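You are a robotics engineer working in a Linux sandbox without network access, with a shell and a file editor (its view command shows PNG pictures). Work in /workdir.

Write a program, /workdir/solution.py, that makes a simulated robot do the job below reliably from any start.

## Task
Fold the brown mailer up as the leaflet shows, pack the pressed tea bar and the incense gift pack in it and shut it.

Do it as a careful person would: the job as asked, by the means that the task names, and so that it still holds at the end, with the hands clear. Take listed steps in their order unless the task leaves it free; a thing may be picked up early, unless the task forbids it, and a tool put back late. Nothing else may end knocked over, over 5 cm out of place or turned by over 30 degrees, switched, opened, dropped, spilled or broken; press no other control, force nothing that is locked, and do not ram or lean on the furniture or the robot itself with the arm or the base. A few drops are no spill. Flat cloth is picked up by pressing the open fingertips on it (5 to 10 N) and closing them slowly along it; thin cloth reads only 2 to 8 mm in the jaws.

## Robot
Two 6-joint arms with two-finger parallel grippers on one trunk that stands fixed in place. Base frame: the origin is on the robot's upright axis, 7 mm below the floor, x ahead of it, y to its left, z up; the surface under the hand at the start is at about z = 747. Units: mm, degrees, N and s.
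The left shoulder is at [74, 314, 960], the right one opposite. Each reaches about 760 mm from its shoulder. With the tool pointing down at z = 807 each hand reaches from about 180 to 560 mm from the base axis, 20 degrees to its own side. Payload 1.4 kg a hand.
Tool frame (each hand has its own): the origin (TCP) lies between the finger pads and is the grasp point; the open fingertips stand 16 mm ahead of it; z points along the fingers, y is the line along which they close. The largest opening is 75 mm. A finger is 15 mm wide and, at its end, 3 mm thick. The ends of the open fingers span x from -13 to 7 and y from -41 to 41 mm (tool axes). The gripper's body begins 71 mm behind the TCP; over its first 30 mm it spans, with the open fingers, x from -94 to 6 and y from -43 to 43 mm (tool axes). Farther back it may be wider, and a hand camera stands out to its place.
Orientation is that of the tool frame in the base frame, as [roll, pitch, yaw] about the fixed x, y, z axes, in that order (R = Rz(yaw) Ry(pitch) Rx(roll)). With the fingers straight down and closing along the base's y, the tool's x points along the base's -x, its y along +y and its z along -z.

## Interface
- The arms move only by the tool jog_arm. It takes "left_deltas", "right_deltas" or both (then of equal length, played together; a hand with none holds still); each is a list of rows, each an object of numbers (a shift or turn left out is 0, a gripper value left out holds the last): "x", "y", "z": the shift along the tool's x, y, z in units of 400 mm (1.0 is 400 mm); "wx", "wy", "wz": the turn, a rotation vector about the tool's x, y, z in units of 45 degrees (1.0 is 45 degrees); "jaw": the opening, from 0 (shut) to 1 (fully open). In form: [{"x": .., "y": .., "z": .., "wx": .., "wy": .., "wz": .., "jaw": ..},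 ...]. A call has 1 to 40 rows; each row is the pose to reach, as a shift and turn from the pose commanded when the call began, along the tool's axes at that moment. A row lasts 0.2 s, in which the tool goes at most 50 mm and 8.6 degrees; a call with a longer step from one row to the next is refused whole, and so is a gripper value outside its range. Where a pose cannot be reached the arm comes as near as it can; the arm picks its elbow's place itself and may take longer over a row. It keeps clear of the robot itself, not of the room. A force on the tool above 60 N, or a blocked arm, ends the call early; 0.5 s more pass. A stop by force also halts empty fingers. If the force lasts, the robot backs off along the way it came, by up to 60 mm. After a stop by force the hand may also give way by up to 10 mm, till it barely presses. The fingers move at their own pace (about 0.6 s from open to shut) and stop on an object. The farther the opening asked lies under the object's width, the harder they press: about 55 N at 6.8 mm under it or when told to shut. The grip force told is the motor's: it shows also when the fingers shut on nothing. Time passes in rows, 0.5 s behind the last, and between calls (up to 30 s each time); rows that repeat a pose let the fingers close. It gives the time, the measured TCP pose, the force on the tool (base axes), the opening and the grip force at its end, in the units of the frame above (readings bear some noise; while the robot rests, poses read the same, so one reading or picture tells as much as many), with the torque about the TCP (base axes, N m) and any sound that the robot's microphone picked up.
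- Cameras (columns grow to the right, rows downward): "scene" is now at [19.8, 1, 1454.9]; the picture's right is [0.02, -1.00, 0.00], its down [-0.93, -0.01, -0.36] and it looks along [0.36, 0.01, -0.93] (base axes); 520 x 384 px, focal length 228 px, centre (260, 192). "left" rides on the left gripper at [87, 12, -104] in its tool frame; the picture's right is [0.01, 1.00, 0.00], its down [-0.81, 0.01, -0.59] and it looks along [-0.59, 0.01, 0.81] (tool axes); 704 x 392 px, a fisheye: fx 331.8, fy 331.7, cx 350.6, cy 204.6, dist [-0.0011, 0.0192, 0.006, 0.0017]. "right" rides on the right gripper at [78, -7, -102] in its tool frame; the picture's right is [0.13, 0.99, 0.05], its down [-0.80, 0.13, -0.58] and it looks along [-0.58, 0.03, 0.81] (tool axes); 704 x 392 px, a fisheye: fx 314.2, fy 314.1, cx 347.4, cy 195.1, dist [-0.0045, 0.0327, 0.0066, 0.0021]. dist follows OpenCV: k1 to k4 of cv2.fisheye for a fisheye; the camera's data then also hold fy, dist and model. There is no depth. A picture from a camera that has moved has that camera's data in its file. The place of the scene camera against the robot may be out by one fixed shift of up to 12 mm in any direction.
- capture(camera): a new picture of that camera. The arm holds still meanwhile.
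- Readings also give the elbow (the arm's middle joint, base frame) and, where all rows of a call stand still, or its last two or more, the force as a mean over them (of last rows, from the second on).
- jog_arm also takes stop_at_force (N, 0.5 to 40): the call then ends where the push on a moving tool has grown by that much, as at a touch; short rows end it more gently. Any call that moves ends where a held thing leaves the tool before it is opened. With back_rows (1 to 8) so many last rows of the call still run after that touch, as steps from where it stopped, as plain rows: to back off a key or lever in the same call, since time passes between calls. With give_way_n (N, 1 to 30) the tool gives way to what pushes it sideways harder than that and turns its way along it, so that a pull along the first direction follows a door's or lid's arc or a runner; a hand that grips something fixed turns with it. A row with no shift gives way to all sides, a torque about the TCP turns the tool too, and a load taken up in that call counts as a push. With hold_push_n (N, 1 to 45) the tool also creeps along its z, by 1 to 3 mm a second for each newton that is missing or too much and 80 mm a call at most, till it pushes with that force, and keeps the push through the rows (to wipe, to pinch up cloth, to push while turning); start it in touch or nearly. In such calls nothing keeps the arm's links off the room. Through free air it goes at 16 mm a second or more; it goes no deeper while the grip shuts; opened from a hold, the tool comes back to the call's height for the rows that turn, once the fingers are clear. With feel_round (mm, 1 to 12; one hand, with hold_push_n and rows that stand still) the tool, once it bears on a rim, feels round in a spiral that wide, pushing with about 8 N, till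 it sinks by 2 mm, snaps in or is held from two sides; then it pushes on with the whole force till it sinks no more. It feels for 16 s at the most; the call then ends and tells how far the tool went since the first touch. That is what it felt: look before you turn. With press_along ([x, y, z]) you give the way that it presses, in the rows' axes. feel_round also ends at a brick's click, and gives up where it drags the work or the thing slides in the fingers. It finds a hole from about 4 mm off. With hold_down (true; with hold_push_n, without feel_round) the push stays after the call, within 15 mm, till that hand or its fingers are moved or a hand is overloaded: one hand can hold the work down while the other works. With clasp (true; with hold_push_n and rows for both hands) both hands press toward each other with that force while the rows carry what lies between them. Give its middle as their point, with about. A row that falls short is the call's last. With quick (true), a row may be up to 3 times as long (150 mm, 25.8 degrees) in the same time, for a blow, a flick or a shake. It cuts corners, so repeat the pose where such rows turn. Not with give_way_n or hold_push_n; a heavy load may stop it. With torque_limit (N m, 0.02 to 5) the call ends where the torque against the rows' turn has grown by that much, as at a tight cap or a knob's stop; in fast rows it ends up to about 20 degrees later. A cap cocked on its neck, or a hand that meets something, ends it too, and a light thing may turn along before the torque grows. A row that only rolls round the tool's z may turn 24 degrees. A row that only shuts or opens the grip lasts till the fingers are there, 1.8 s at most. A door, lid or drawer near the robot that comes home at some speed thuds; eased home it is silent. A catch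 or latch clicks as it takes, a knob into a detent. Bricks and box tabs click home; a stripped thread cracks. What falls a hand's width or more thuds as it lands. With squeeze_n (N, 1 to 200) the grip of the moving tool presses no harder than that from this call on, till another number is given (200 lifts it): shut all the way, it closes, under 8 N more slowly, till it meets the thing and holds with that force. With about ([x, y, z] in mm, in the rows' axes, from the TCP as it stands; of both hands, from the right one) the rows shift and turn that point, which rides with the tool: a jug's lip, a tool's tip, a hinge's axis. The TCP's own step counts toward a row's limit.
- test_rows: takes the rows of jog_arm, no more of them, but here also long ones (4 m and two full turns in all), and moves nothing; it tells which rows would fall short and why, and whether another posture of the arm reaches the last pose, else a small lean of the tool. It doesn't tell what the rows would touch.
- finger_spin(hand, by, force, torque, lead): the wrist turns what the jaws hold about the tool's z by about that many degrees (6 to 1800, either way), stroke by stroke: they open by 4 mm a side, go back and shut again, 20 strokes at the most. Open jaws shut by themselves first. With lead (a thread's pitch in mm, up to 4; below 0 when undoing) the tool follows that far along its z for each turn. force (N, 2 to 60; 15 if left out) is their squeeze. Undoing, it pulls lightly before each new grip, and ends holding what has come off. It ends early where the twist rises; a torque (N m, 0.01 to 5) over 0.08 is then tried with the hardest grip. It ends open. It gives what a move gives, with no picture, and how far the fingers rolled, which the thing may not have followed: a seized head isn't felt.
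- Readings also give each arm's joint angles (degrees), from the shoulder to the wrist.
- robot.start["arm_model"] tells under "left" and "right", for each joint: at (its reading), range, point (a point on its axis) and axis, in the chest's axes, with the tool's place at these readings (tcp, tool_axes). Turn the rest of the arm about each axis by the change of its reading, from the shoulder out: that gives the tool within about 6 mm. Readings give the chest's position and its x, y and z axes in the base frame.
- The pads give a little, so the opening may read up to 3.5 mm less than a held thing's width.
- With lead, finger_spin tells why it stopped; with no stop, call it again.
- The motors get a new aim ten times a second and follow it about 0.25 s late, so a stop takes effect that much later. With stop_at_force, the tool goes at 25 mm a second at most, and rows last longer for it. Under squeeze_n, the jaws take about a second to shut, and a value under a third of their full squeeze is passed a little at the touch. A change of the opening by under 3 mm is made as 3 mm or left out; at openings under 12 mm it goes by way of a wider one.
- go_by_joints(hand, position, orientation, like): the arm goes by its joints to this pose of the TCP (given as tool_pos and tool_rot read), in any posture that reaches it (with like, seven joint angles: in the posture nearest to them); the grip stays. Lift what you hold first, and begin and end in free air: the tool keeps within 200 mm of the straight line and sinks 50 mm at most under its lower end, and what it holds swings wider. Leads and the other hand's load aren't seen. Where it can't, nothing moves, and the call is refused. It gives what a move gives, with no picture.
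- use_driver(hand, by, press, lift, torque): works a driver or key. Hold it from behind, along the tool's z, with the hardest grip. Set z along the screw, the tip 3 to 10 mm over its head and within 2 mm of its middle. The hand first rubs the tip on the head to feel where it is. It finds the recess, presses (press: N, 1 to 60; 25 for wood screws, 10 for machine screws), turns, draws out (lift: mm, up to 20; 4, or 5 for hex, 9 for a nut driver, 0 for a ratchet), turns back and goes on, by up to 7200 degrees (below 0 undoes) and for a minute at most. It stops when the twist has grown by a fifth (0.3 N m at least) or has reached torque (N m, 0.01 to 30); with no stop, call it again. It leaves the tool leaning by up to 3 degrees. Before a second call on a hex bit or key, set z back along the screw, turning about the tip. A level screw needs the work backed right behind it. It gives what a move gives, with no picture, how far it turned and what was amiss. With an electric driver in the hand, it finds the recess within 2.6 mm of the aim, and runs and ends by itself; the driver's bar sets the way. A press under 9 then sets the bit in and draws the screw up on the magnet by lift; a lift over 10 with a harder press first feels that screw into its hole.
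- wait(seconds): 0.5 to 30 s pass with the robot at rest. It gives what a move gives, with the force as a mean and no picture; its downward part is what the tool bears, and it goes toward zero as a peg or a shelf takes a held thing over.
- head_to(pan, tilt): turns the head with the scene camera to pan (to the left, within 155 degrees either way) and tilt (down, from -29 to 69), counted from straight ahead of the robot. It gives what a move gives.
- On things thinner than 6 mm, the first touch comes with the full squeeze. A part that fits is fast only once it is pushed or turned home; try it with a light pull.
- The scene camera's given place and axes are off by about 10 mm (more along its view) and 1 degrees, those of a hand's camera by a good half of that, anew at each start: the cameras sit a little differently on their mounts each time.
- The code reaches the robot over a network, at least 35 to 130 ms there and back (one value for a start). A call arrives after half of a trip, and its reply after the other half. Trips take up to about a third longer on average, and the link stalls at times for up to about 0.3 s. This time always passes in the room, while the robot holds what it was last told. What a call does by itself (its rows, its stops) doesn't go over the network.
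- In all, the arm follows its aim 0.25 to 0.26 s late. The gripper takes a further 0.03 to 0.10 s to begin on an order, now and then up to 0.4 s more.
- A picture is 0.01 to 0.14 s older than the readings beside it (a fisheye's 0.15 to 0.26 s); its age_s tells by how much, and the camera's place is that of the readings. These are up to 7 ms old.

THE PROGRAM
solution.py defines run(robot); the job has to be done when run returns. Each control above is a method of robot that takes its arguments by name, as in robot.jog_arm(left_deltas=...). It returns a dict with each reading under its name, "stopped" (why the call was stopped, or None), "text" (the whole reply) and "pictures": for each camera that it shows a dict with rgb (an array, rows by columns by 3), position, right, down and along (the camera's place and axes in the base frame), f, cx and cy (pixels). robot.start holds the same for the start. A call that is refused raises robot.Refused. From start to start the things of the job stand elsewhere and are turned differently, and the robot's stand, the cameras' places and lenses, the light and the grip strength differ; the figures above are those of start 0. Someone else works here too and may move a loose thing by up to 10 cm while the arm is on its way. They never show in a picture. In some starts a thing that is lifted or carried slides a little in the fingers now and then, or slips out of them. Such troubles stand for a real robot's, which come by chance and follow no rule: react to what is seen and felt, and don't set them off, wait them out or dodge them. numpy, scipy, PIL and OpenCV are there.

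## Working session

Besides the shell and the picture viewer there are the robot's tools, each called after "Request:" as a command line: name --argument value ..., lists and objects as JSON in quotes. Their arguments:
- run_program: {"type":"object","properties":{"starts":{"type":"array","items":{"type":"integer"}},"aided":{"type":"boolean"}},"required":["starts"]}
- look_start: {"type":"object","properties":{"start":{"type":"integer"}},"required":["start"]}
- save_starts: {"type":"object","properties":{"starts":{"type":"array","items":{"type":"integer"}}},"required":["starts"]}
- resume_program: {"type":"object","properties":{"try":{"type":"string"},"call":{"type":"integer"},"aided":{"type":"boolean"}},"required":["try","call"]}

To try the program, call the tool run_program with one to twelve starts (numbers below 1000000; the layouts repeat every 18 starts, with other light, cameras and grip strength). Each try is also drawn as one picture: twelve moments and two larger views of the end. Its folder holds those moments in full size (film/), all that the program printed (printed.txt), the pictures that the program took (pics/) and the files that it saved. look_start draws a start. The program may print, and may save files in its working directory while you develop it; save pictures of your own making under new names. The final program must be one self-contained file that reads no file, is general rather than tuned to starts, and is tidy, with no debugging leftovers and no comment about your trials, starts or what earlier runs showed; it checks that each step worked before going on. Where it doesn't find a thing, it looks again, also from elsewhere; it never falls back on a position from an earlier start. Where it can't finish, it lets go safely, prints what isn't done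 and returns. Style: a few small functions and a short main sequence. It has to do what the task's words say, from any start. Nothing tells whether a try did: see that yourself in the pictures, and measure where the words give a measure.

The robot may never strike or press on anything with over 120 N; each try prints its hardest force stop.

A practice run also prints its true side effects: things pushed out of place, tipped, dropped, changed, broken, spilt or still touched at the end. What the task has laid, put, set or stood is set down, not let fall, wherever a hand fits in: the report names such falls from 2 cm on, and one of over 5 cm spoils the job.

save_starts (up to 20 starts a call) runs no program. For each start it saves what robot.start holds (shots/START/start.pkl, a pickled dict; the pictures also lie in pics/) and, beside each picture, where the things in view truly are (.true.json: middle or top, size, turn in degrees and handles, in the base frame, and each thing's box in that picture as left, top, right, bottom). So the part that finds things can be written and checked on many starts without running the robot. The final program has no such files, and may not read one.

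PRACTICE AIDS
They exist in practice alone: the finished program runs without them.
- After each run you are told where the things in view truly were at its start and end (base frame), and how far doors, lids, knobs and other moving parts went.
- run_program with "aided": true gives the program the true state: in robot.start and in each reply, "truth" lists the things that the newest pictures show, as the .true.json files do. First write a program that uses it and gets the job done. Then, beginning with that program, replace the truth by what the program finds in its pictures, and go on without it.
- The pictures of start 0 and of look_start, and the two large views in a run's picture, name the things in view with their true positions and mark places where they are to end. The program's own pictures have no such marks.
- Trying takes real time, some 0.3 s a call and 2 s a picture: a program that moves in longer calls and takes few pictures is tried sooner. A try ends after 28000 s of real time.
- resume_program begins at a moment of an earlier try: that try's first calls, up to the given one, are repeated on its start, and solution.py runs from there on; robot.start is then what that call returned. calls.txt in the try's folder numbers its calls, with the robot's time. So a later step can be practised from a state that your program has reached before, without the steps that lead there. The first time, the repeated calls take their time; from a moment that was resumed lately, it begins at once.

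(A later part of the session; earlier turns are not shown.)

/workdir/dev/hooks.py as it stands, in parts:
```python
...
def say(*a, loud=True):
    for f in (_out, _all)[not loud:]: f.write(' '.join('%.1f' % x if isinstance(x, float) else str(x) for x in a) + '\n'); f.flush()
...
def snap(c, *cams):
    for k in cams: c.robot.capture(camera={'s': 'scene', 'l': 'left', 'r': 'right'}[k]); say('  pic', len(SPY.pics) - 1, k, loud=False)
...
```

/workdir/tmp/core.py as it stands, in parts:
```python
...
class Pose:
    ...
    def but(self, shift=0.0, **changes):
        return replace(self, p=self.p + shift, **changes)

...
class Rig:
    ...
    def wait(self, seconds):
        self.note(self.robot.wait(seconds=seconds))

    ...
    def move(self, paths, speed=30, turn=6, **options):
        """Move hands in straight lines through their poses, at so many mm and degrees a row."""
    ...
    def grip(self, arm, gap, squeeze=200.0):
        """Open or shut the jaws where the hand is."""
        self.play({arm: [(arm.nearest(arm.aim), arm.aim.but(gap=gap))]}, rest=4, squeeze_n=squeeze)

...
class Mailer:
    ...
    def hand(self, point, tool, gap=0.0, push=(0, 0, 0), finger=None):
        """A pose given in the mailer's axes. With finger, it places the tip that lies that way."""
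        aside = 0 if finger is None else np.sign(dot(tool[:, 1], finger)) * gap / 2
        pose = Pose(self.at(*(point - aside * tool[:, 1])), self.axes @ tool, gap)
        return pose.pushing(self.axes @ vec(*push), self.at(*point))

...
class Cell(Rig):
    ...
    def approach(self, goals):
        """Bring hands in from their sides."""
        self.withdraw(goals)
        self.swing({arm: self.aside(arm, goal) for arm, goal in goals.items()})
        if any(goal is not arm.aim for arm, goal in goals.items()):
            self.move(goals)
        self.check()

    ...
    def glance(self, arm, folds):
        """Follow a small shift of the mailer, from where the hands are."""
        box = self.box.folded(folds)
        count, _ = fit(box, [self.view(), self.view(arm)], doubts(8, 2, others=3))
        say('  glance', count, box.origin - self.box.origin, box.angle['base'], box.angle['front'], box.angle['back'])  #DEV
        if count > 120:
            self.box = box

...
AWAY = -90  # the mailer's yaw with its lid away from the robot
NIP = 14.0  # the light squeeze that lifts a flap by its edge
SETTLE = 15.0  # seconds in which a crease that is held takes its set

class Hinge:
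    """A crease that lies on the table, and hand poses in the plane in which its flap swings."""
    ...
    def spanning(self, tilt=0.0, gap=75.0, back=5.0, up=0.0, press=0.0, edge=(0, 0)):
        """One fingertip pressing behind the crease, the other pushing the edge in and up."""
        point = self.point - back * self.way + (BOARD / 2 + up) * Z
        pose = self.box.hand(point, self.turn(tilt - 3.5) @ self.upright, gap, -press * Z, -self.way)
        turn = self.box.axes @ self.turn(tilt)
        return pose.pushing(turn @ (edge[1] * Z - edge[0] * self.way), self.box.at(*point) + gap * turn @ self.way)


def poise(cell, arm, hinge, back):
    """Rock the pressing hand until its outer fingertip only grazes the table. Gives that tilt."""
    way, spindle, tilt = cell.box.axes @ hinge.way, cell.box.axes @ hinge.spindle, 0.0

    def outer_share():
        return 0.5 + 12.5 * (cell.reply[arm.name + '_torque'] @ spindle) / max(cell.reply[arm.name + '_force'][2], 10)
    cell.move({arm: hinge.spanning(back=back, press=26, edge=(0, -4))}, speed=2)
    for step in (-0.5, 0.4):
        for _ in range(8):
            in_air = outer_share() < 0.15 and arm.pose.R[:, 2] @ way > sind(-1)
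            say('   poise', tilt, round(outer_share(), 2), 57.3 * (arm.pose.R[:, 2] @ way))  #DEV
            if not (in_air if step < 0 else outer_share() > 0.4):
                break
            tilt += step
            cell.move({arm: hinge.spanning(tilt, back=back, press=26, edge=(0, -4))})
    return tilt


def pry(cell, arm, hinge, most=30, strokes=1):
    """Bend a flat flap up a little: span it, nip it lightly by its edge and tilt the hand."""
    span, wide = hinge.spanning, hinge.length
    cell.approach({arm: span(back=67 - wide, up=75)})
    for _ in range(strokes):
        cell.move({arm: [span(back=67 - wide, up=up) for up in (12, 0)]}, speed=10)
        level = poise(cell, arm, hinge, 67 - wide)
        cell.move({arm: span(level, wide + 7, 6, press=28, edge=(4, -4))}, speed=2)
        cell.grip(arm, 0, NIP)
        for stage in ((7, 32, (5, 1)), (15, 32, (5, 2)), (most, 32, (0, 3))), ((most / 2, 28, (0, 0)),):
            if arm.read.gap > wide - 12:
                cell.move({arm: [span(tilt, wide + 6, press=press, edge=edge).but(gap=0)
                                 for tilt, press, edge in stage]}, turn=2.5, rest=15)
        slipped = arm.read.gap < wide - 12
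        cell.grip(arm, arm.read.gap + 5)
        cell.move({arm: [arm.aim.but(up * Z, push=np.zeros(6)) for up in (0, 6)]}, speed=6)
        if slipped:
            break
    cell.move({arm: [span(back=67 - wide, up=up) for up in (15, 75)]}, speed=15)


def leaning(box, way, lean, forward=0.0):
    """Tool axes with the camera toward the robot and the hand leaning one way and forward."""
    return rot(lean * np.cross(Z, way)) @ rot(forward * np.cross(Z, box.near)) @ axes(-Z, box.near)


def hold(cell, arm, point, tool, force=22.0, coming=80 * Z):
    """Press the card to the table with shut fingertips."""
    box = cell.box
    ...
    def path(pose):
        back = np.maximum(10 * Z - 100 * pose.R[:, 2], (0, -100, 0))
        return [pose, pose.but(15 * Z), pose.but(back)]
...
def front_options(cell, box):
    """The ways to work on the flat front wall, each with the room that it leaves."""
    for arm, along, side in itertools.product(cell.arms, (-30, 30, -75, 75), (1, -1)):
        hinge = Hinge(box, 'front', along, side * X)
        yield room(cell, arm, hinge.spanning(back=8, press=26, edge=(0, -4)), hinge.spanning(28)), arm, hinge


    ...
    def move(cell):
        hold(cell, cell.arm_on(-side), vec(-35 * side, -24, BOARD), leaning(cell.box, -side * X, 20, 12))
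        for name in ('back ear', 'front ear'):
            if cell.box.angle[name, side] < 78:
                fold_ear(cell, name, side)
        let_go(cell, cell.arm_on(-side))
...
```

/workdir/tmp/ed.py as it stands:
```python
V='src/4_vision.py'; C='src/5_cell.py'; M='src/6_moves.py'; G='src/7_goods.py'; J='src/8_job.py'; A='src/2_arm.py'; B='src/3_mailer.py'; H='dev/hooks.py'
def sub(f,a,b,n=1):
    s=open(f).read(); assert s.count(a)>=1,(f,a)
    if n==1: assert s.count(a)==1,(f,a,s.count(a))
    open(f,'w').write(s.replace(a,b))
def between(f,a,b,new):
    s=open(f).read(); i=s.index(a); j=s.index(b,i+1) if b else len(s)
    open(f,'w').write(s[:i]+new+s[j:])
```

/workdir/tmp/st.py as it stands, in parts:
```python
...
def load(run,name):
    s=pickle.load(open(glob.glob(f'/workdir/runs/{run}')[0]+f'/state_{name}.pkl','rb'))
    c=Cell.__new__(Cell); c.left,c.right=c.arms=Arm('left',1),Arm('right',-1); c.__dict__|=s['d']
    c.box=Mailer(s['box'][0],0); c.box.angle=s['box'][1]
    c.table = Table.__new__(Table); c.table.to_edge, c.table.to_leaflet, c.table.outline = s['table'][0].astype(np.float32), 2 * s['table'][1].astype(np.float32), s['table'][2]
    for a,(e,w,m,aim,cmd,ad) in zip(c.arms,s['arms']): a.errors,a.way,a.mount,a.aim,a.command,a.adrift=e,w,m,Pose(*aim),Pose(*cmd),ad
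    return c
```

```bash
cd /workdir && ./oo 060
```

```text
Mon Jan 4 22:59:19 UTC 2027
#### /workdir/runs/060_start15
shove right [190. -51. 0.] [0. 1. 0.] 95 -23.1
 look 85 p1 (835, [0, 0, 0]) [334.4 -25. ] -74 err [-9.6 -0. ] -0.1 |
shove right [190. -51. 0.] [0. 1. 0.] 65 -8.1
 look 94 p5 (788, [0, 0, 0]) [357.5 -18.6] -64 err [-9.5 -0.6] 0.4 |
pry left [30. -54. 1.5] [-1. 0. 0.] 11.8
97 l[-205.7 32.7 78.6] F[0 1 0] g75.1/0 |
98 l[27.8 -80.7 75.3] F[-4 0 -1] g75.1/0 |
100 |
101 l[29.3 -82.3 11.9] F[-1 0 1] g75.1/0 |
102 |
SEEN above pic 9 90 tips [28.5 -44.3 11. ] [28.8 -119.2 5.9] z [1.1 3.9 -57.2] | est [29.2 -44.8 14.4] [29.2 -119.7 9.6] [-0. 3.7 -57.2]
104 l[29.7 -82.8 3.1] F[1 1 7] g74.8/0 |
105 |
SEEN land pic 10 84 tips [28.9 -44.6 2.7] [29.1 -119.2 -2.5] z [0.7 4. -57.2] | est [29.7 -45.5 5.5] [29.7 -120.2 0.7] [-0.1 3.7 -57.2]
107 l[26.8 -87.5 -5. ] F[3 4 31] g74.5/0 | M(366, -18, 749, -64, 0)
 poise 0.0 0.6 -1.9
 poise 0.0 0.6 -1.9
108 l[22.4 -86.8 -6.6] F[-1 1 29] g74.5/0 |
 poise 0.4 0.3 -1.7
109 | M(367, -18, 749, -64, 0)
SEEN poise pic 11 82 tips [27.9 -45. -0.1] [29.1 -119.5 -2.9] z [1.2 2.2 -57.3] | est [22.4 -49.3 -5.4] [22.6 -123.8 -7.7] [-1.2 1.8 -57.3]
111 l[20.6 -82.9 -8.2] F[0 -4 30] g67.9/11 | M(365, -19, 749, -64, 0)
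112 |
114 l[20.3 -84.8 -8.1] F[-1 -4 30] g67.6/10 |
115 |
SEEN nip pic 13 77 tips [27.9 -46. -0.1] [29. -113.6 -2.7] z [0.9 2.2 -57.3] | est [20. -51. -7.2] [20.5 -118.6 -8.9] [-1.9 1.5 -57.2]
117 l[21.1 -83.8 -5.3] F[1 -5 29] g66.4/11 | M(366, -18, 749, -64, 0)
118 |
SEEN tilt2 pic 14 75 tips [27.5 -47. 0.5] [28.3 -113.4 -1.9] z [0. 2.1 -57.3] | est [21.1 -50.4 -4.5] [21.4 -116.8 -6.2] [-2. 1.4 -57.2]
120 l[21.1 -80.3 -4.3] F[3 -4 29] g65.0/13 | M(369, -16, 749, -64, 0)
121 |
SEEN tilt4 pic 15 76 tips [27.9 -48.5 0.3] [28.6 -113.4 -1.5] z [-0.1 1.5 -57.3] | est [21.2 -47.8 -3.8] [21. -112.8 -4.8] [-2.2 0.8 -57.3]
123 l[20.6 -79.4 -2.8] F[3 -6 30] g64.4/8 | F=3 M(370, -16, 749, -64, 0)
124 |
SEEN tilt7 pic 16 75 tips [27.4 -48.7 -0.5] [27.9 -113.1 0. ] z [-0.3 -0.5 -57.3] | est [20.6 -47.2 -3.7] [20.5 -111.6 -1.9] [-2.2 -1.6 -57.2]
126 l[21.4 -57.7 -1.8] F[3 0 29] g17.4/0 | F=0 M(372, -15, 749, -65, 0)
127 | M(369, -16, 749, -65, 0)
SEEN tilt15 pic 17 83 tips [28.1 -51.5 1. ] [28.1 -51.5 1. ] z [0.4 -6.4 -56.9] | est [21.7 -52.8 -2.8] [21.7 -52.8 -2.8] [-1.7 -7.6 -56.8]
129 l[25.1 -80.9 68.9] F[-1 -1 -2] g0.0/21 | M(360, -21, 749, -65, 0)
END 129 | true
```

```bash
cd /workdir && cat m.py; python3 - <<'EOF'
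import pickle,cv2,numpy as np
P=pickle.load(open('runs/060_start15/log.pkl','rb'))[0]
ims=[]
for i in (11,13,15,16):
    im=P[i][2]['rgb'][130:290,200:500]
    ims.append(cv2.resize(im,None,fx=2.6,fy=2.6,interpolation=cv2.INTER_CUBIC))
cv2.imwrite('tmp/a.png',np.vstack([np.hstack(ims[:2]),np.hstack(ims[2:])])[...,::-1])
EOF
```

```text
import sys,glob,pickle,cv2,numpy as np,os
# montage of logged pictures: m.py [run] [indices] [cols] [scale]
if os.path.exists('tmp/a.png'): os.remove('tmp/a.png')
d=sorted(glob.glob('runs/*'),key=os.path.getmtime)[-1] if sys.argv[1]=='-' else glob.glob('runs/%s*'%sys.argv[1])[0]
L=pickle.load(open(d+'/log.pkl','rb'))[0]
idx=eval(sys.argv[2]) if len(sys.argv)>2 and sys.argv[2]!='-' else range(len(L))
cols=int(sys.argv[3]) if len(sys.argv)>3 else 2
sc=float(sys.argv[4]) if len(sys.argv)>4 else 1
ims=[]
for i in idx:
    if i>=len(L): continue
    n,c,p=L[i];a=p['rgb'][:,:,::-1]
    a=cv2.resize(a[90:247,119:401],(704,392),interpolation=cv2.INTER_CUBIC) if c=='scene' else a[::-1,::-1].copy()
    a=cv2.resize(a,None,fx=sc,fy=sc,interpolation=cv2.INTER_AREA if sc<1 else cv2.INTER_CUBIC)
    cv2.putText(a,f'{i} {c} #{n}',(5,20),0,.6,(0,255,255),2);ims.append(a)
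while len(ims)%cols: ims.append(ims[0]*0)
cv2.imwrite('tmp/a.png',np.vstack([np.hstack(ims[i:i+cols]) for i in range(0,len(ims),cols)]))
print(d,len(L))
```

View /workdir/tmp/a.png

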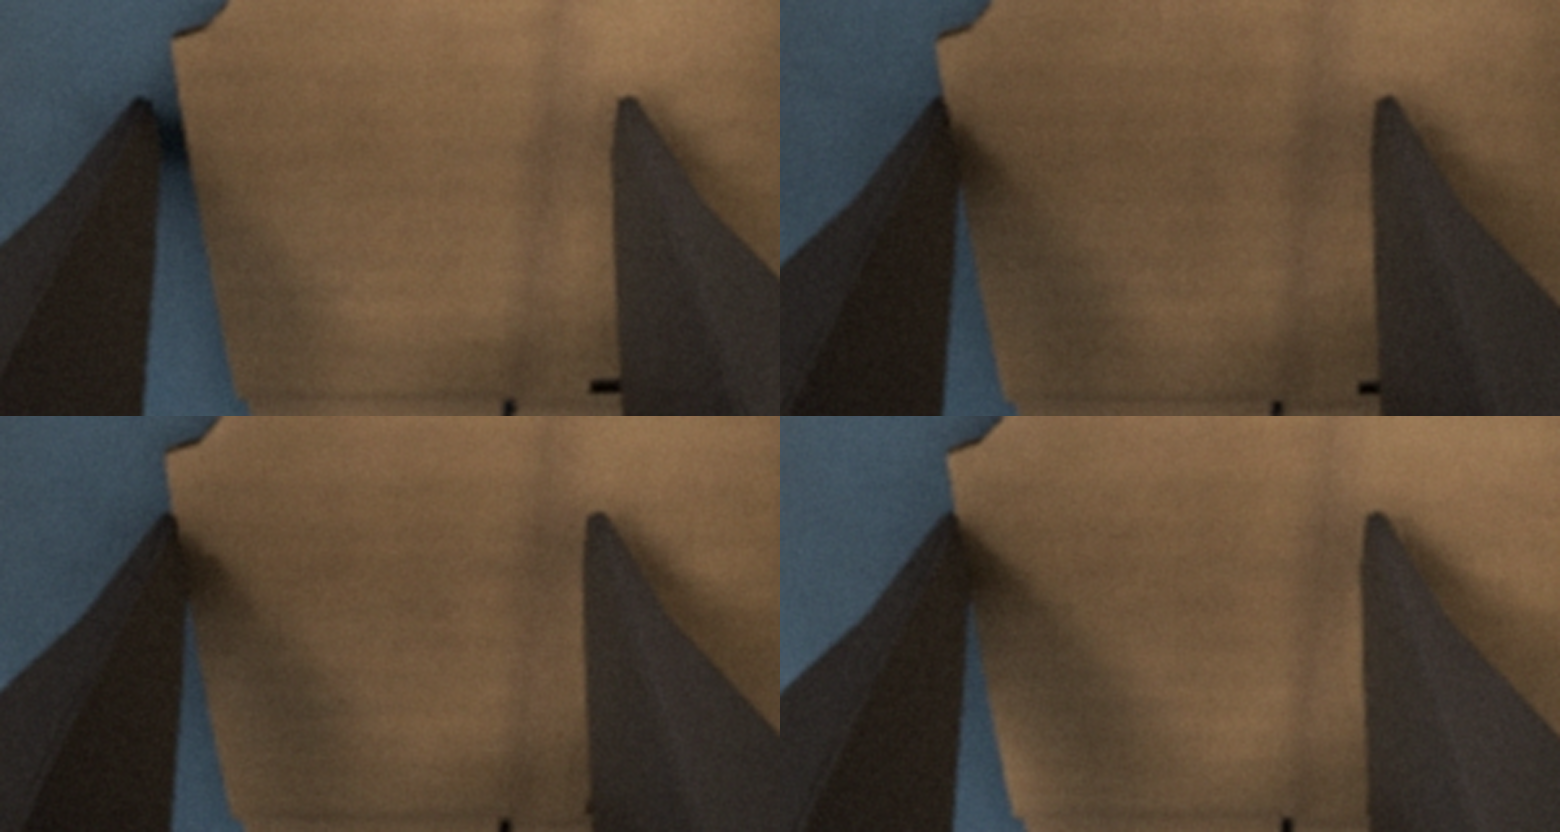

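```bash
cd /workdir && cat > dev/t18.py <<'EOF'
def stroke(cell, arm, hinge, P, S, E, tilts=(4, 7, 9, 11, 13, 16, 19)):
    say('--- P', P, 'S', S, 'E', E)
    SPY.verbose = 0
    span, wide = hinge.spanning, hinge.length
    cell.move({arm: [span(back=67 - wide, up=up) for up in (12, -1)]}, speed=10)
    cell.move({arm: [span(back=67 - wide, press=26, edge=(0, -4)), span(gap=wide + 9, back=8, press=P - 4, edge=(4, -4))]}, speed=2)
    SPY.verbose = 1
    cell.grip(arm, 0, S)
    for tilt in tilts:
        cell.move({arm: span(tilt, wide + 6, back=7, press=P, edge=(E, min(tilt / 7, 2))).but(gap=0)}, turn=2.5); snap(cell, arm.name[0])
        if arm.read.gap < 45: break
    SPY.verbose = 0
    cell.grip(arm, arm.read.gap + 5)
    cell.move({arm: [arm.aim.but(up * Z, push=np.zeros(6)) for up in (0, 10)]}, speed=6)
    cell.move({arm: span(back=67 - wide, up=60)}, speed=15, rest=2)
    cell.glance(arm, {})
def trial(c):
    for P, S, E in ((32, 14, 5), (32, 20, 3), (32, 10, 7), (44, 18, 7)):
        stroke(c, c.left, Hinge(c.box, 'front', 30, -X), P, S, E)
EOF
./mk t18 060_start15 above
```

```text
resume 060_start15 100
```

Request:
resume_program --try "060_start15" --call 100 --aided true

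```text
start 15: the program ran to its end; ended at 267 s after 75 calls; force stops 0; side effects: none; picture: runs/061_start15/film.png
truly, at the start (base frame, mm): brown mailer middle [311.0, -31.0, 749.0], turned -88.0 degrees; pressed tea bar middle [225.0, 351.0, 756.0], turned -180.0 degrees; brown mailer inside top [315.0, -31.0, 750.0], turned -88.0 degrees; incense gift pack middle [577.0, -173.0, 756.0], turned 33.0 degrees; brown mailer left inner wall middle [303.0, 162.0, 749.0], turned to 0.0 degrees (shut 90.0, open 0.0); brown mailer left wall top middle [304.0, 130.0, 749.0], turned to 0.0 degrees (shut 90.0, open 0.0); brown mailer left outer wall middle [306.0, 97.0, 749.0], turned to -0.0 degrees (shut 90.0, open 0.0); brown mailer left back ear middle [388.0, 91.0, 749.0], turned to 0.0 degrees (shut 90.0, open 0.0); brown mailer left front ear middle [224.0, 84.0, 749.0], turned to -0.0 degrees (shut 90.0, open 0.0); brown mailer left lid wing middle [472.0, 84.0, 749.0], turned to 0.0 degrees (shut 90.0, open 0.0); brown mailer right inner wall middle [318.0, -224.0, 749.0], turned to 0.0 degrees (shut 90.0, open 0.0); brown mailer back wall middle [394.0, -28.0, 749.0], turned to -0.0 degrees (shut 90.0, open 0.0); brown mailer lid middle [476.0, -24.0, 749.0], turned to -0.0 degrees (shut 90.0, open 0.0); brown mailer right wall top middle [317.0, -192.0, 749.0], turned to 0.0 degrees (shut 90.0, open 0.0); brown mailer front wall middle [228.0, -34.0, 749.0], turned to 0.0 degrees (shut 90.0, open 0.0); brown mailer right outer wall middle [316.0, -159.0, 749.0], turned to -0.0 degrees (shut 90.0, open 0.0)
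truly, at the end (base frame, mm): brown mailer middle [392.0, 1.0, 749.0], turned -67.0 degrees; pressed tea bar middle [225.0, 351.0, 756.0], turned -180.0 degrees; brown mailer inside top [395.0, 3.0, 751.0], turned -67.0 degrees; incense gift pack middle [397.0, -410.0, 756.0], turned 0.0 degrees; brown mailer front wall middle [315.0, -31.0, 749.0], turned to 0.0 degrees (shut 90.0, open 0.0); brown mailer right front ear middle [363.0, -140.0, 749.0], turned to 0.2 degrees (shut 90.0, open 0.0); brown mailer right outer wall middle [442.0, -116.0, 749.0], turned to 0.1 degrees (shut 90.0, open 0.0); brown mailer left front ear middle [270.0, 78.0, 749.0], turned to 0.2 degrees (shut 90.0, open 0.0); brown mailer right wall top middle [455.0, -147.0, 749.0], turned to 0.0 degrees (shut 90.0, open 0.0); brown mailer back wall middle [469.0, 34.0, 749.0], turned to -0.0 degrees (shut 90.0, open 0.0); brown mailer right inner wall middle [468.0, -176.0, 749.0], turned to 0.0 degrees (shut 90.0, open 0.0); brown mailer left outer wall middle [341.0, 119.0, 749.0], turned to 0.3 degrees (shut 90.0, open 0.0); brown mailer right back ear middle [514.0, -76.0, 749.0], turned to 0.0 degrees (shut 90.0, open 0.0); brown mailer left wall top middle [328.0, 149.0, 749.0], turned to 0.0 degrees (shut 90.0, open 0.0); brown mailer left back ear middle [421.0, 143.0, 749.0], turned to 0.1 degrees (shut 90.0, open 0.0); brown mailer left inner wall middle [316.0, 179.0, 750.0], turned to -0.0 degrees (shut 90.0, open 0.0)
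truly, parts that move: brown mailer left inner wall turns from 90 (shut) to 0 (open) degrees: 0 at the start, 0 to 0 on the way, -0 at the end; brown mailer left wall top turns from 90 (shut) to 0 (open) degrees: 0 at the start, 0 to 0 on the way, 0 at the end; brown mailer left outer wall turns from 90 (shut) to 0 (open) degrees: -0 at the start, -0 to 0.4 on the way, 0.3 at the end; brown mailer left back ear turns from 90 (shut) to 0 (open) degrees: 0 at the start, 0 to 0.1 on the way, 0.1 at the end; brown mailer left front ear turns from 90 (shut) to 0 (open) degrees: -0 at the start, -0 to 0.2 on the way, 0.2 at the end; brown mailer left lid wing turns from 90 (shut) to 0 (open) degrees: 0 at the start, 0 to 0 on the way, 0 at the end; brown mailer right inner wall turns from 90 (shut) to 0 (open) degrees: 0 at the start, 0 to 0 on the way, 0 at the end; brown mailer back wall turns from 90 (shut) to 0 (open) degrees: -0 at the start, -0.1 to -0 on the way, -0 at the end
```

```bash
cd /workdir && ./oo 061
```

```text
Mon Jan 4 23:03:24 UTC 2027
#### /workdir/runs/061_start15
--- P 32 S 14 E 5
104 l[21.7 -84.6 -5.8] F[2 -4 29] g67.9/9 |
105 l[20.2 -79.4 -5.7] F[0 -5 29] g65.0/13 | M(370, -16, 749, -65, 0)
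107 l[21.3 -79.3 -2.8] F[2 -6 30] g65.0/13 | F=3
109 l[20.3 -78.8 -2.7] F[1 -5 30] g64.1/8 | F=5 M(371, -16, 749, -65, 0)
111 l[20.1 -78.8 -1.6] F[-1 -6 30] g63.2/13 | F=7
113 l[21.1 -71.4 -0.5] F[1 -4 30] g47.3/0 | F=0 M(372, -15, 749, -65, 0)
115 l[21.8 -59.4 -1.2] F[0 -2 29] g18.3/0 | M(371, -16, 749, -65, 0)
 glance 181 [1.1 -0.3 0. ] -64.4 1.2 0.8
--- P 32 S 20 E 3
124 l[22.4 -85.9 -4.5] F[2 -5 30] g56.0/16 | M(369, -16, 749, -65, 0)
125 l[21.4 -86.4 -4.2] F[0 -4 30] g55.4/16 | F=3 M(369, -15, 749, -65, 0)
127 l[21.8 -85.9 -2.2] F[1 -4 31] g55.4/16 | F=6
129 l[21.6 -85.7 -1.7] F[0 -4 30] g55.4/16 | F=7
131 l[21.5 -85.2 -0.9] F[-1 -5 30] g55.4/16 | F=10
133 l[21.9 -84.7 1.2] F[-1 -5 29] g55.4/17 | F=11
135 l[17.2 -77.8 2. ] F[0 -3 29] g40.3/0 | F=0 M(369, -16, 749, -65, 0)
 glance 181 [2.4 2.3 0. ] -64.7 1.3 1.0
--- P 32 S 10 E 7
144 l[20.7 -84.9 -7. ] F[0 -4 30] g66.4/9 |
145 l[20.4 -71.4 -5.4] F[1 -5 30] g62.1/7 | M(381, -9, 749, -66, 0)
147 l[20. -65.1 -4.2] F[0 -6 28] g59.2/8 | M(389, -4, 749, -66, 0)
149 l[19.7 -63.1 -3.7] F[0 -7 29] g55.4/16 | F=2 M(392, -3, 749, -66, 0)
151 l[19.7 -62.8 -2.2] F[0 -6 29] g55.4/11 | F=4
153 l[19.1 -52.9 -1.5] F[-1 -5 29] g55.1/11 | M(401, 3, 749, -66, 0)
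155 l[18.7 -41.5 -2.2] F[2 -1 30] g29.3/0 | F=0
 glance 222 [14.2 9.1 0. ] -65.7 1.5 1.0
--- P 44 S 18 E 7
164 l[18.1 -86.5 -11.2] F[-1 -5 38] g65.0/15 | M(382, -7, 749, -66, 0)
165 l[16.1 -74.9 -10.6] F[4 -6 40] g60.9/15 | M(393, 0, 749, -67, 0)
167 l[14.9 -70.7 -9.6] F[-1 -7 39] g58.3/15 | M(399, 3, 749, -67, 0)
169 l[15.2 -60.9 -9.5] F[1 -5 38] g38.0/0 | M(400, 4, 749, -67, 0)
 glance 196 [7.5 6.8 0. ] -66.6 1.8 1.2
END 175 | true
```

```bash
cd /workdir && python3 - <<'EOF'
import re
s=open('dev/t18.py').read()
s=s.replace("tilts=(4, 7, 9, 11, 13, 16, 19)","tilts=(7, 11, 15, 18, 21, 24, 27, 30)").replace("((32, 14, 5), (32, 20, 3), (32, 10, 7), (44, 18, 7))","((32, 24, 2), (32, 28, 2), (32, 34, 2))")
s=s.replace("        stroke(c, c.left","        if SPY.A.get('front', 0) < 5: stroke(c, c.left")
open('dev/t18.py','w').write(s)
EOF
./mk t18 060_start15 above
```

```text
resume 060_start15 100
```

Request:
resume_program --try "060_start15" --call 100 --aided true

```text
start 15: the program ran to its end; ended at 226 s after 35 calls; force stops 0; side effects: none; picture: runs/062_start15/film.png
truly, at the start (base frame, mm): brown mailer middle [311.0, -31.0, 749.0], turned -88.0 degrees; pressed tea bar middle [225.0, 351.0, 756.0], turned -180.0 degrees; brown mailer inside top [315.0, -31.0, 750.0], turned -88.0 degrees; incense gift pack middle [577.0, -173.0, 756.0], turned 33.0 degrees; brown mailer left inner wall middle [303.0, 162.0, 749.0], turned to 0.0 degrees (shut 90.0, open 0.0); brown mailer left wall top middle [304.0, 130.0, 749.0], turned to 0.0 degrees (shut 90.0, open 0.0); brown mailer left outer wall middle [306.0, 97.0, 749.0], turned to -0.0 degrees (shut 90.0, open 0.0); brown mailer left back ear middle [388.0, 91.0,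 749.0], turned to 0.0 degrees (shut 90.0, open 0.0); brown mailer left front ear middle [224.0, 84.0, 749.0], turned to -0.0 degrees (shut 90.0, open 0.0); brown mailer left lid wing middle [472.0, 84.0, 749.0], turned to 0.0 degrees (shut 90.0, open 0.0); brown mailer right inner wall middle [318.0, -224.0, 749.0], turned to 0.0 degrees (shut 90.0, open 0.0); brown mailer back wall middle [394.0, -28.0, 749.0], turned to -0.0 degrees (shut 90.0, open 0.0); brown mailer lid middle [476.0, -24.0, 749.0], turned to -0.0 degrees (shut 90.0, open 0.0); brown mailer right wall top middle [317.0, -192.0, 749.0], turned to 0.0 degrees (shut 90.0, open 0.0); brown mailer front wall middle [228.0, -34.0, 749.0], turned to 0.0 degrees (shut 90.0, open 0.0); brown mailer right outer wall middle [316.0, -159.0, 749.0], turned to -0.0 degrees (shut 90.0, open 0.0)
truly, at the end (base frame, mm): brown mailer middle [396.0, -2.0, 749.0], turned -65.0 degrees; pressed tea bar middle [225.0, 351.0, 756.0], turned -180.0 degrees; brown mailer inside top [400.0, 0.0, 751.0], turned -65.0 degrees; incense gift pack middle [397.0, -410.0, 756.0], turned 0.0 degrees; brown mailer front wall middle [321.0, -37.0, 749.0], turned to -0.0 degrees (shut 90.0, open 0.0); brown mailer right front ear middle [372.0, -144.0, 749.0], turned to 0.4 degrees (shut 90.0, open 0.0); brown mailer right outer wall middle [450.0, -118.0, 749.0], turned to 0.3 degrees (shut 90.0, open 0.0); brown mailer left front ear middle [272.0, 72.0, 749.0], turned to 0.4 degrees (shut 90.0, open 0.0); brown mailer right wall top middle [464.0, -148.0, 749.0], turned to 0.0 degrees (shut 90.0, open 0.0); brown mailer back wall middle [472.0, 33.0, 749.0], turned to -0.0 degrees (shut 90.0, open 0.0); brown mailer left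 outer wall middle [343.0, 115.0, 749.0], turned to 0.0 degrees (shut 90.0, open 0.0); brown mailer right inner wall middle [477.0, -177.0, 750.0], turned to 0.0 degrees (shut 90.0, open 0.0); brown mailer right back ear middle [521.0, -75.0, 749.0], turned to 0.1 degrees (shut 90.0, open 0.0); brown mailer left wall top middle [329.0, 144.0, 749.0], turned to -0.0 degrees (shut 90.0, open 0.0); brown mailer left back ear middle [421.0, 140.0, 749.0], turned to 0.1 degrees (shut 90.0, open 0.0); brown mailer left inner wall middle [315.0, 174.0, 749.0], turned to -0.0 degrees (shut 90.0, open 0.0)
truly, parts that move: brown mailer left inner wall turns from 90 (shut) to 0 (open) degrees: 0 at the start, 0 to 0 on the way, -0 at the end; brown mailer left wall top turns from 90 (shut) to 0 (open) degrees: 0 at the start, 0 to 0 on the way, -0 at the end; brown mailer left outer wall turns from 90 (shut) to 0 (open) degrees: -0 at the start, -0 to 0.1 on the way, 0 at the end; brown mailer left back ear turns from 90 (shut) to 0 (open) degrees: 0 at the start, 0 to 0.1 on the way, 0.1 at the end; brown mailer left front ear turns from 90 (shut) to 0 (open) degrees: -0 at the start, -0 to 0.4 on the way, 0.4 at the end; brown mailer left lid wing turns from 90 (shut) to 0 (open) degrees: 0 at the start, 0 to 0 on the way, 0 at the end; brown mailer right inner wall turns from 90 (shut) to 0 (open) degrees: 0 at the start, 0 to 0 on the way, 0 at the end; brown mailer back wall turns from 90 (shut) to 0 (open) degrees: -0 at the start, -0.1 to -0 on the way, -0 at the end
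```

```bash
cd /workdir && ./oo 062
```

```text
Mon Jan 4 23:05:20 UTC 2027
#### /workdir/runs/062_start15
--- P 32 S 24 E 2
104 l[21.9 -84.2 -4.7] F[2 -5 30] g55.1/21 | M(370, -16, 749, -64, 0)
105 l[20.9 -85.8 -3.1] F[1 -3 29] g55.1/21 | F=6
107 l[21.9 -83.9 -0. ] F[0 -4 29] g55.1/20 | F=9
109 l[22.1 -76.2 0.5] F[1 0 28] g31.6/0 | F=0 M(369, -17, 749, -64, 0)
 glance 175 [2.6 0. 0. ] -63.8 1.0 0.5
--- P 32 S 28 E 2
118 l[20.2 -91.4 -4. ] F[2 -3 30] g0.0/26 | M(380, -10, 749, -65, 0)
119 l[20.9 -93.8 -2.3] F[3 0 29] g0.0/27 |
 glance 193 [10.8 7. 0. ] -64.3 1.1 1.0
--- P 32 S 34 E 2
128 l[19.6 -88.7 -6.1] F[2 -2 30] g0.3/4 | M(396, -2, 749, -65, 0)
129 l[21.7 -91.1 -2.7] F[0 2 30] g0.0/0 |
 glance 194 [16.5 8.1 0. ] -65.0 1.5 1.4
END 135 | true
```

```bash
cd /workdir && cat > dev/t18.py <<'EOF'
def stroke(cell, arm, hinge, P, S, E, tilts, hold):
    say('--- P', P, 'S', S, 'E', E)
    SPY.verbose = 0
    span, wide = hinge.spanning, hinge.length
    cell.move({arm: [span(back=67 - wide, up=up) for up in (12, -1)]}, speed=10)
    cell.move({arm: [span(back=67 - wide, press=26, edge=(0, -4)), span(gap=wide + 9, back=8, press=P - 4, edge=(2, -4))]}, speed=2)
    cell.grip(arm, 0, S)
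    def tell(t):
        snap(cell, arm.name[0]); r = cell.reply
        say('  tilt', t, 'F=%.1f' % SPY.A['front'], 'gap', arm.read.gap, r[arm.name + '_gripper_force'], 'Fz', r[arm.name + '_force'][2], 'T %.2f' % (r[arm.name + '_torque'] @ (cell.box.axes @ hinge.spindle)))
    for tilt in tilts:
        cell.move({arm: span(tilt, arm.read.gap + 1, back=arm.read.gap - wide + 1, press=P, edge=(E, min(tilt / 7, 2))).but(gap=0)}, turn=2.5, rest=3); tell(tilt)
        if arm.read.gap < 45: break
        if tilt == max(tilts): cell.wait(hold); tell(tilt)
    cell.grip(arm, arm.read.gap + 5)
    cell.move({arm: [arm.aim.but(up * Z, push=np.zeros(6)) for up in (0, 10)]}, speed=6)
    cell.move({arm: span(back=67 - wide, up=60)}, speed=15, rest=2)
    cell.glance(arm, {}); say('  rest', SPY.A['front'])
def trial(c):
    for P, S, E, T in ((32, 19, 2, (4, 8, 12, 8, 4)), (32, 19, 2, (8, 13, 6)), (40, 15, 2, (4, 8, 10, 12, 14, 16, 18))):
        stroke(c, c.left, Hinge(c.box, 'front', 30, -X), P, S, E, T, 20)
EOF
./mk t18 060_start15 above
```

```text
resume 060_start15 100
```

Request:
resume_program --try "060_start15" --call 100 --aided true

```text
start 15: the program ran to its end; ended at 308 s after 61 calls; force stops 0; side effects: none; picture: runs/063_start15/film.png
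truly, at the start (base frame, mm): brown mailer middle [311.0, -31.0, 749.0], turned -88.0 degrees; pressed tea bar middle [225.0, 351.0, 756.0], turned -180.0 degrees; brown mailer inside top [315.0, -31.0, 750.0], turned -88.0 degrees; incense gift pack middle [577.0, -173.0, 756.0], turned 33.0 degrees; brown mailer left inner wall middle [303.0, 162.0, 749.0], turned to 0.0 degrees (shut 90.0, open 0.0); brown mailer left wall top middle [304.0, 130.0, 749.0], turned to 0.0 degrees (shut 90.0, open 0.0); brown mailer left outer wall middle [306.0, 97.0, 749.0], turned to -0.0 degrees (shut 90.0, open 0.0); brown mailer left back ear middle [388.0, 91.0, 749.0], turned to 0.0 degrees (shut 90.0, open 0.0); brown mailer left front ear middle [224.0, 84.0, 749.0], turned to -0.0 degrees (shut 90.0, open 0.0); brown mailer left lid wing middle [472.0, 84.0, 749.0], turned to 0.0 degrees (shut 90.0, open 0.0); brown mailer right inner wall middle [318.0, -224.0, 749.0], turned to 0.0 degrees (shut 90.0, open 0.0); brown mailer back wall middle [394.0, -28.0, 749.0], turned to -0.0 degrees (shut 90.0, open 0.0); brown mailer lid middle [476.0, -24.0, 749.0], turned to -0.0 degrees (shut 90.0, open 0.0); brown mailer right wall top middle [317.0, -192.0, 749.0], turned to 0.0 degrees (shut 90.0, open 0.0); brown mailer front wall middle [228.0, -34.0, 749.0], turned to 0.0 degrees (shut 90.0, open 0.0); brown mailer right outer wall middle [316.0, -159.0, 749.0], turned to -0.0 degrees (shut 90.0, open 0.0)
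truly, at the end (base frame, mm): brown mailer middle [363.0, -18.0, 749.0], turned -64.0 degrees; pressed tea bar middle [225.0, 351.0, 756.0], turned -180.0 degrees; brown mailer inside top [367.0, -16.0, 751.0], turned -64.0 degrees; incense gift pack middle [397.0, -410.0, 756.0], turned 0.0 degrees; brown mailer front wall middle [289.0, -55.0, 751.0], turned to 4.4 degrees (shut 90.0, open 0.0); brown mailer right front ear middle [342.0, -161.0, 751.0], turned to 0.1 degrees (shut 90.0, open 0.0); brown mailer right outer wall middle [420.0, -133.0, 749.0], turned to 0.1 degrees (shut 90.0, open 0.0); brown mailer left front ear middle [238.0, 52.0, 751.0], turned to 0.0 degrees (shut 90.0, open 0.0); brown mailer right wall top middle [434.0, -162.0, 749.0], turned to -0.0 degrees (shut 90.0, open 0.0); brown mailer back wall middle [439.0, 19.0, 749.0], turned to -0.0 degrees (shut 90.0, open 0.0); brown mailer left outer wall middle [307.0, 97.0, 749.0], turned to 0.0 degrees (shut 90.0, open 0.0); brown mailer right inner wall middle [448.0, -191.0, 749.0], turned to 0.0 degrees (shut 90.0, open 0.0); brown mailer right back ear middle [489.0, -88.0, 749.0], turned to 0.0 degrees (shut 90.0, open 0.0); brown mailer left wall top middle [293.0, 126.0, 749.0], turned to -0.0 degrees (shut 90.0, open 0.0); brown mailer left back ear middle [385.0, 125.0, 749.0], turned to 0.0 degrees (shut 90.0, open 0.0); brown mailer left inner wall middle [278.0, 155.0, 749.0], turned to -0.0 degrees (shut 90.0, open 0.0)
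truly, parts that move: brown mailer left inner wall turns from 90 (shut) to 0 (open) degrees: 0 at the start, 0 to 0 on the way, -0 at the end; brown mailer left wall top turns from 90 (shut) to 0 (open) degrees: 0 at the start, 0 to 0 on the way, -0 at the end; brown mailer left outer wall turns from 90 (shut) to 0 (open) degrees: -0 at the start, -0 to 0.1 on the way, 0 at the end; brown mailer left back ear turns from 90 (shut) to 0 (open) degrees: 0 at the start, 0 to 0 on the way, 0 at the end; brown mailer left front ear turns from 90 (shut) to 0 (open) degrees: -0 at the start, -0 to -0 on the way, 0 at the end; brown mailer left lid wing turns from 90 (shut) to 0 (open) degrees: 0 at the start, 0 to 0 on the way, 0 at the end; brown mailer right inner wall turns from 90 (shut) to 0 (open) degrees: 0 at the start, 0 to 0 on the way, 0 at the end; brown mailer back wall turns from 90 (shut) to 0 (open) degrees: -0 at the start, -0 to -0 on the way, -0 at the end
```

```bash
cd /workdir && ./oo 063
```

```text
Mon Jan 4 23:10:04 UTC 2027
#### /workdir/runs/063_start15
--- P 32 S 19 E 2
 tilt 4 F=2.5 gap 57.1 15.1 Fz 28.1 T -0.96
 tilt 8 F=6.5 gap 56.0 16.2 Fz 28.7 T -0.93
 tilt 12 F=9.8 gap 56.0 15.7 Fz 29.0 T -1.00
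 tilt 12 F=9.8 gap 56.0 15.1 Fz 29.7 T -0.95
 tilt 8 F=6.4 gap 56.0 16.2 Fz 27.2 T -0.81
 tilt 4 F=2.5 gap 56.0 16.6 Fz 29.1 T -0.88
 glance 181 [-0.6 -1.5 0. ] -63.5 1.2 0.6
 rest 0.0
--- P 32 S 19 E 2
 tilt 8 F=6.7 gap 56.8 14.7 Fz 30.0 T -0.99
 tilt 13 F=10.9 gap 56.0 15.5 Fz 29.5 T -0.95
 tilt 13 F=10.9 gap 56.0 15.5 Fz 29.9 T -0.93
 tilt 6 F=4.8 gap 56.0 15.1 Fz 29.5 T -0.87
 glance 178 [-1.2 0.2 0. ] -63.6 1.5 1.0
 rest 0.0
--- P 40 S 15 E 2
 tilt 4 F=2.6 gap 65.2 11.6 Fz 35.9 T -1.38
 tilt 8 F=6.7 gap 65.0 11.0 Fz 35.4 T -1.33
 tilt 10 F=8.6 gap 65.0 10.0 Fz 35.6 T -1.33
 tilt 12 F=10.6 gap 65.0 9.3 Fz 36.2 T -1.34
 tilt 14 F=13.3 gap 63.8 12.4 Fz 33.8 T -1.25
 tilt 16 F=15.5 gap 63.8 10.6 Fz 36.4 T -1.29
 tilt 18 F=17.2 gap 63.5 10.0 Fz 35.1 T -1.20
 tilt 18 F=17.3 gap 62.1 9.6 Fz 35.2 T -1.14
 glance 176 [-1.2 -0.3 0. ] -63.5 3.9 1.0
 rest 4.4
END 161 | true F=4
```

```bash
cd /workdir
python3 - <<'EOF'
import sys; sys.path.insert(0,'tmp')
from ed import *
between(M,'def poise(','def leaning(','''def pry(cell, arm, hinge, most=30, strokes=1):
    """Bend a flat flap up a little: span it, nip it lightly by its edge and tilt the hand.

    The edge stays on the outer fingertip only while the inner one presses too hard to slide.
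    """
    span, wide = hinge.spanning, hinge.length

    def nipping(tilt):
        gap = arm.read.gap + 1
        return span(tilt, gap, gap - wide, press=PIN, edge=(2 * (tilt < 20), min(tilt / 7, 3))).but(gap=0)
    cell.approach({arm: span(back=67 - wide, up=75)})
    for _ in range(strokes):
        cell.move({arm: [span(back=67 - wide, up=up) for up in (10, -1)]}, speed=10)
        cell.move({arm: [span(back=67 - wide, press=26, edge=(0, -4)),
                         span(0, wide + 9, 8, press=PIN - 4, edge=(2, -4))]}, speed=2)
        cell.grip(arm, 0, NIP)
        for tilt, rest in ((5, 0), (11, 0), (17, 0), (most, 15), (most / 2, 8)):
            if arm.read.gap > wide - 12:
                cell.move({arm: nipping(tilt)}, turn=2.5, rest=rest)
        slipped = arm.read.gap < wide - 12
        cell.grip(arm, arm.read.gap + 5)
        cell.move({arm: [arm.aim.but(up * Z, push=np.zeros(6)) for up in (0, 6)]}, speed=6)
        if slipped:
            break
    cell.move({arm: [span(back=67 - wide, up=up) for up in (15, 75)]}, speed=15)


''')
sub(M,"NIP = 14.0  # the light squeeze that lifts a flap by its edge\n","NIP, PIN = 14.0, 43.0  # the light squeeze that lifts a flap by its edge, and the press beside it\n")
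sub(M,"hinge.spanning(back=8, press=26, edge=(0, -4)), hinge.spanning(28))","hinge.spanning(0, 68, 8, press=PIN - 4, edge=(2, -4)), hinge.spanning(28))")
EOF
./mk t16 056_start15 room
```

```text
resume 056_start15 75
```

Request:
resume_program --try "056_start15" --call 75 --aided true

```text
start 15: the program ran to its end; ended at 651 s after 222 calls; force stops 0; side effects: none; picture: runs/064_start15/film.png
truly, at the start (base frame, mm): brown mailer middle [311.0, -31.0, 749.0], turned -88.0 degrees; pressed tea bar middle [225.0, 351.0, 756.0], turned -180.0 degrees; brown mailer inside top [315.0, -31.0, 750.0], turned -88.0 degrees; incense gift pack middle [577.0, -173.0, 756.0], turned 33.0 degrees; brown mailer left inner wall middle [303.0, 162.0, 749.0], turned to 0.0 degrees (shut 90.0, open 0.0); brown mailer left wall top middle [304.0, 130.0, 749.0], turned to 0.0 degrees (shut 90.0, open 0.0); brown mailer left outer wall middle [306.0, 97.0, 749.0], turned to -0.0 degrees (shut 90.0, open 0.0); brown mailer left back ear middle [388.0, 91.0, 749.0], turned to 0.0 degrees (shut 90.0, open 0.0); brown mailer left front ear middle [224.0, 84.0, 749.0], turned to -0.0 degrees (shut 90.0, open 0.0); brown mailer left lid wing middle [472.0, 84.0, 749.0], turned to 0.0 degrees (shut 90.0, open 0.0); brown mailer right inner wall middle [318.0, -224.0, 749.0], turned to 0.0 degrees (shut 90.0, open 0.0); brown mailer back wall middle [394.0, -28.0, 749.0], turned to -0.0 degrees (shut 90.0, open 0.0); brown mailer lid middle [476.0, -24.0, 749.0], turned to -0.0 degrees (shut 90.0, open 0.0); brown mailer right wall top middle [317.0, -192.0, 749.0], turned to 0.0 degrees (shut 90.0, open 0.0); brown mailer front wall middle [228.0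, -34.0, 749.0], turned to 0.0 degrees (shut 90.0, open 0.0); brown mailer right outer wall middle [316.0, -159.0, 749.0], turned to -0.0 degrees (shut 90.0, open 0.0)
truly, at the end (base frame, mm): brown mailer middle [379.0, -51.0, 749.0], turned -1.0 degrees; pressed tea bar middle [225.0, 351.0, 756.0], turned -180.0 degrees; brown mailer inside top [379.0, -47.0, 750.0], turned -1.0 degrees; incense gift pack middle [397.0, -410.0, 756.0], turned 0.0 degrees; brown mailer tuck flap middle [381.0, 98.0, 913.0], turned to 13.7 degrees (shut 90.0, open 0.0); brown mailer lid middle [381.0, 62.0, 843.0], turned to 0.8 degrees (shut 90.0, open 0.0); brown mailer right lid wing middle [489.0, 61.0, 844.0], turned to 0.1 degrees (shut 90.0, open 0.0); brown mailer left lid wing middle [272.0, 64.0, 844.0], turned to 0.3 degrees (shut 90.0, open 0.0); brown mailer front wall middle [379.0, -112.0, 777.0], turned to 76.2 degrees (shut 90.0, open 0.0); brown mailer right front ear middle [497.0, -113.0, 776.0], turned to -1.2 degrees (shut 90.0, open 0.0); brown mailer left front ear middle [260.0, -111.0, 776.0], turned to -1.2 degrees (shut 90.0, open 0.0); brown mailer back wall middle [380.0, 19.0, 774.0], turned to 57.6 degrees (shut 90.0, open 0.0); brown mailer right back ear middle [499.0, 17.0, 773.0], turned to 0.1 degrees (shut 90.0, open 0.0); brown mailer left back ear middle [261.0, 20.0, 773.0], turned to 0.1 degrees (shut 90.0, open 0.0); leaflet middle [705.0, 215.0, 880.0], turned -78.0 degrees; brown mailer right outer wall middle [507.0, -52.0, 749.0], turned to 0.1 degrees (shut 90.0, open 0.0)
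truly, parts that move: brown mailer left inner wall turns from 90 (shut) to 0 (open) degrees: 0 at the start, 0 to 0 on the way, 0 at the end; brown mailer left wall top turns from 90 (shut) to 0 (open) degrees: 0 at the start, 0 to 0 on the way, 0 at the end; brown mailer left outer wall turns from 90 (shut) to 0 (open) degrees: -0 at the start, -0 to 0.2 on the way, 0.1 at the end; brown mailer left back ear turns from 90 (shut) to 0 (open) degrees: 0 at the start, 0 to 0.1 on the way, 0.1 at the end; brown mailer left front ear turns from 90 (shut) to 0 (open) degrees: -0 at the start, -2.5 to -0 on the way, -1.2 at the end; brown mailer left lid wing turns from 90 (shut) to 0 (open) degrees: 0 at the start, 0 to 0.3 on the way, 0.3 at the end; brown mailer right inner wall turns from 90 (shut) to 0 (open) degrees: 0 at the start, 0 to 0 on the way, 0 at the end; brown mailer back wall turns from 90 (shut) to 0 (open) degrees: -0 at the start, -0 to 106.1 on the way, 57.6 at the end
```

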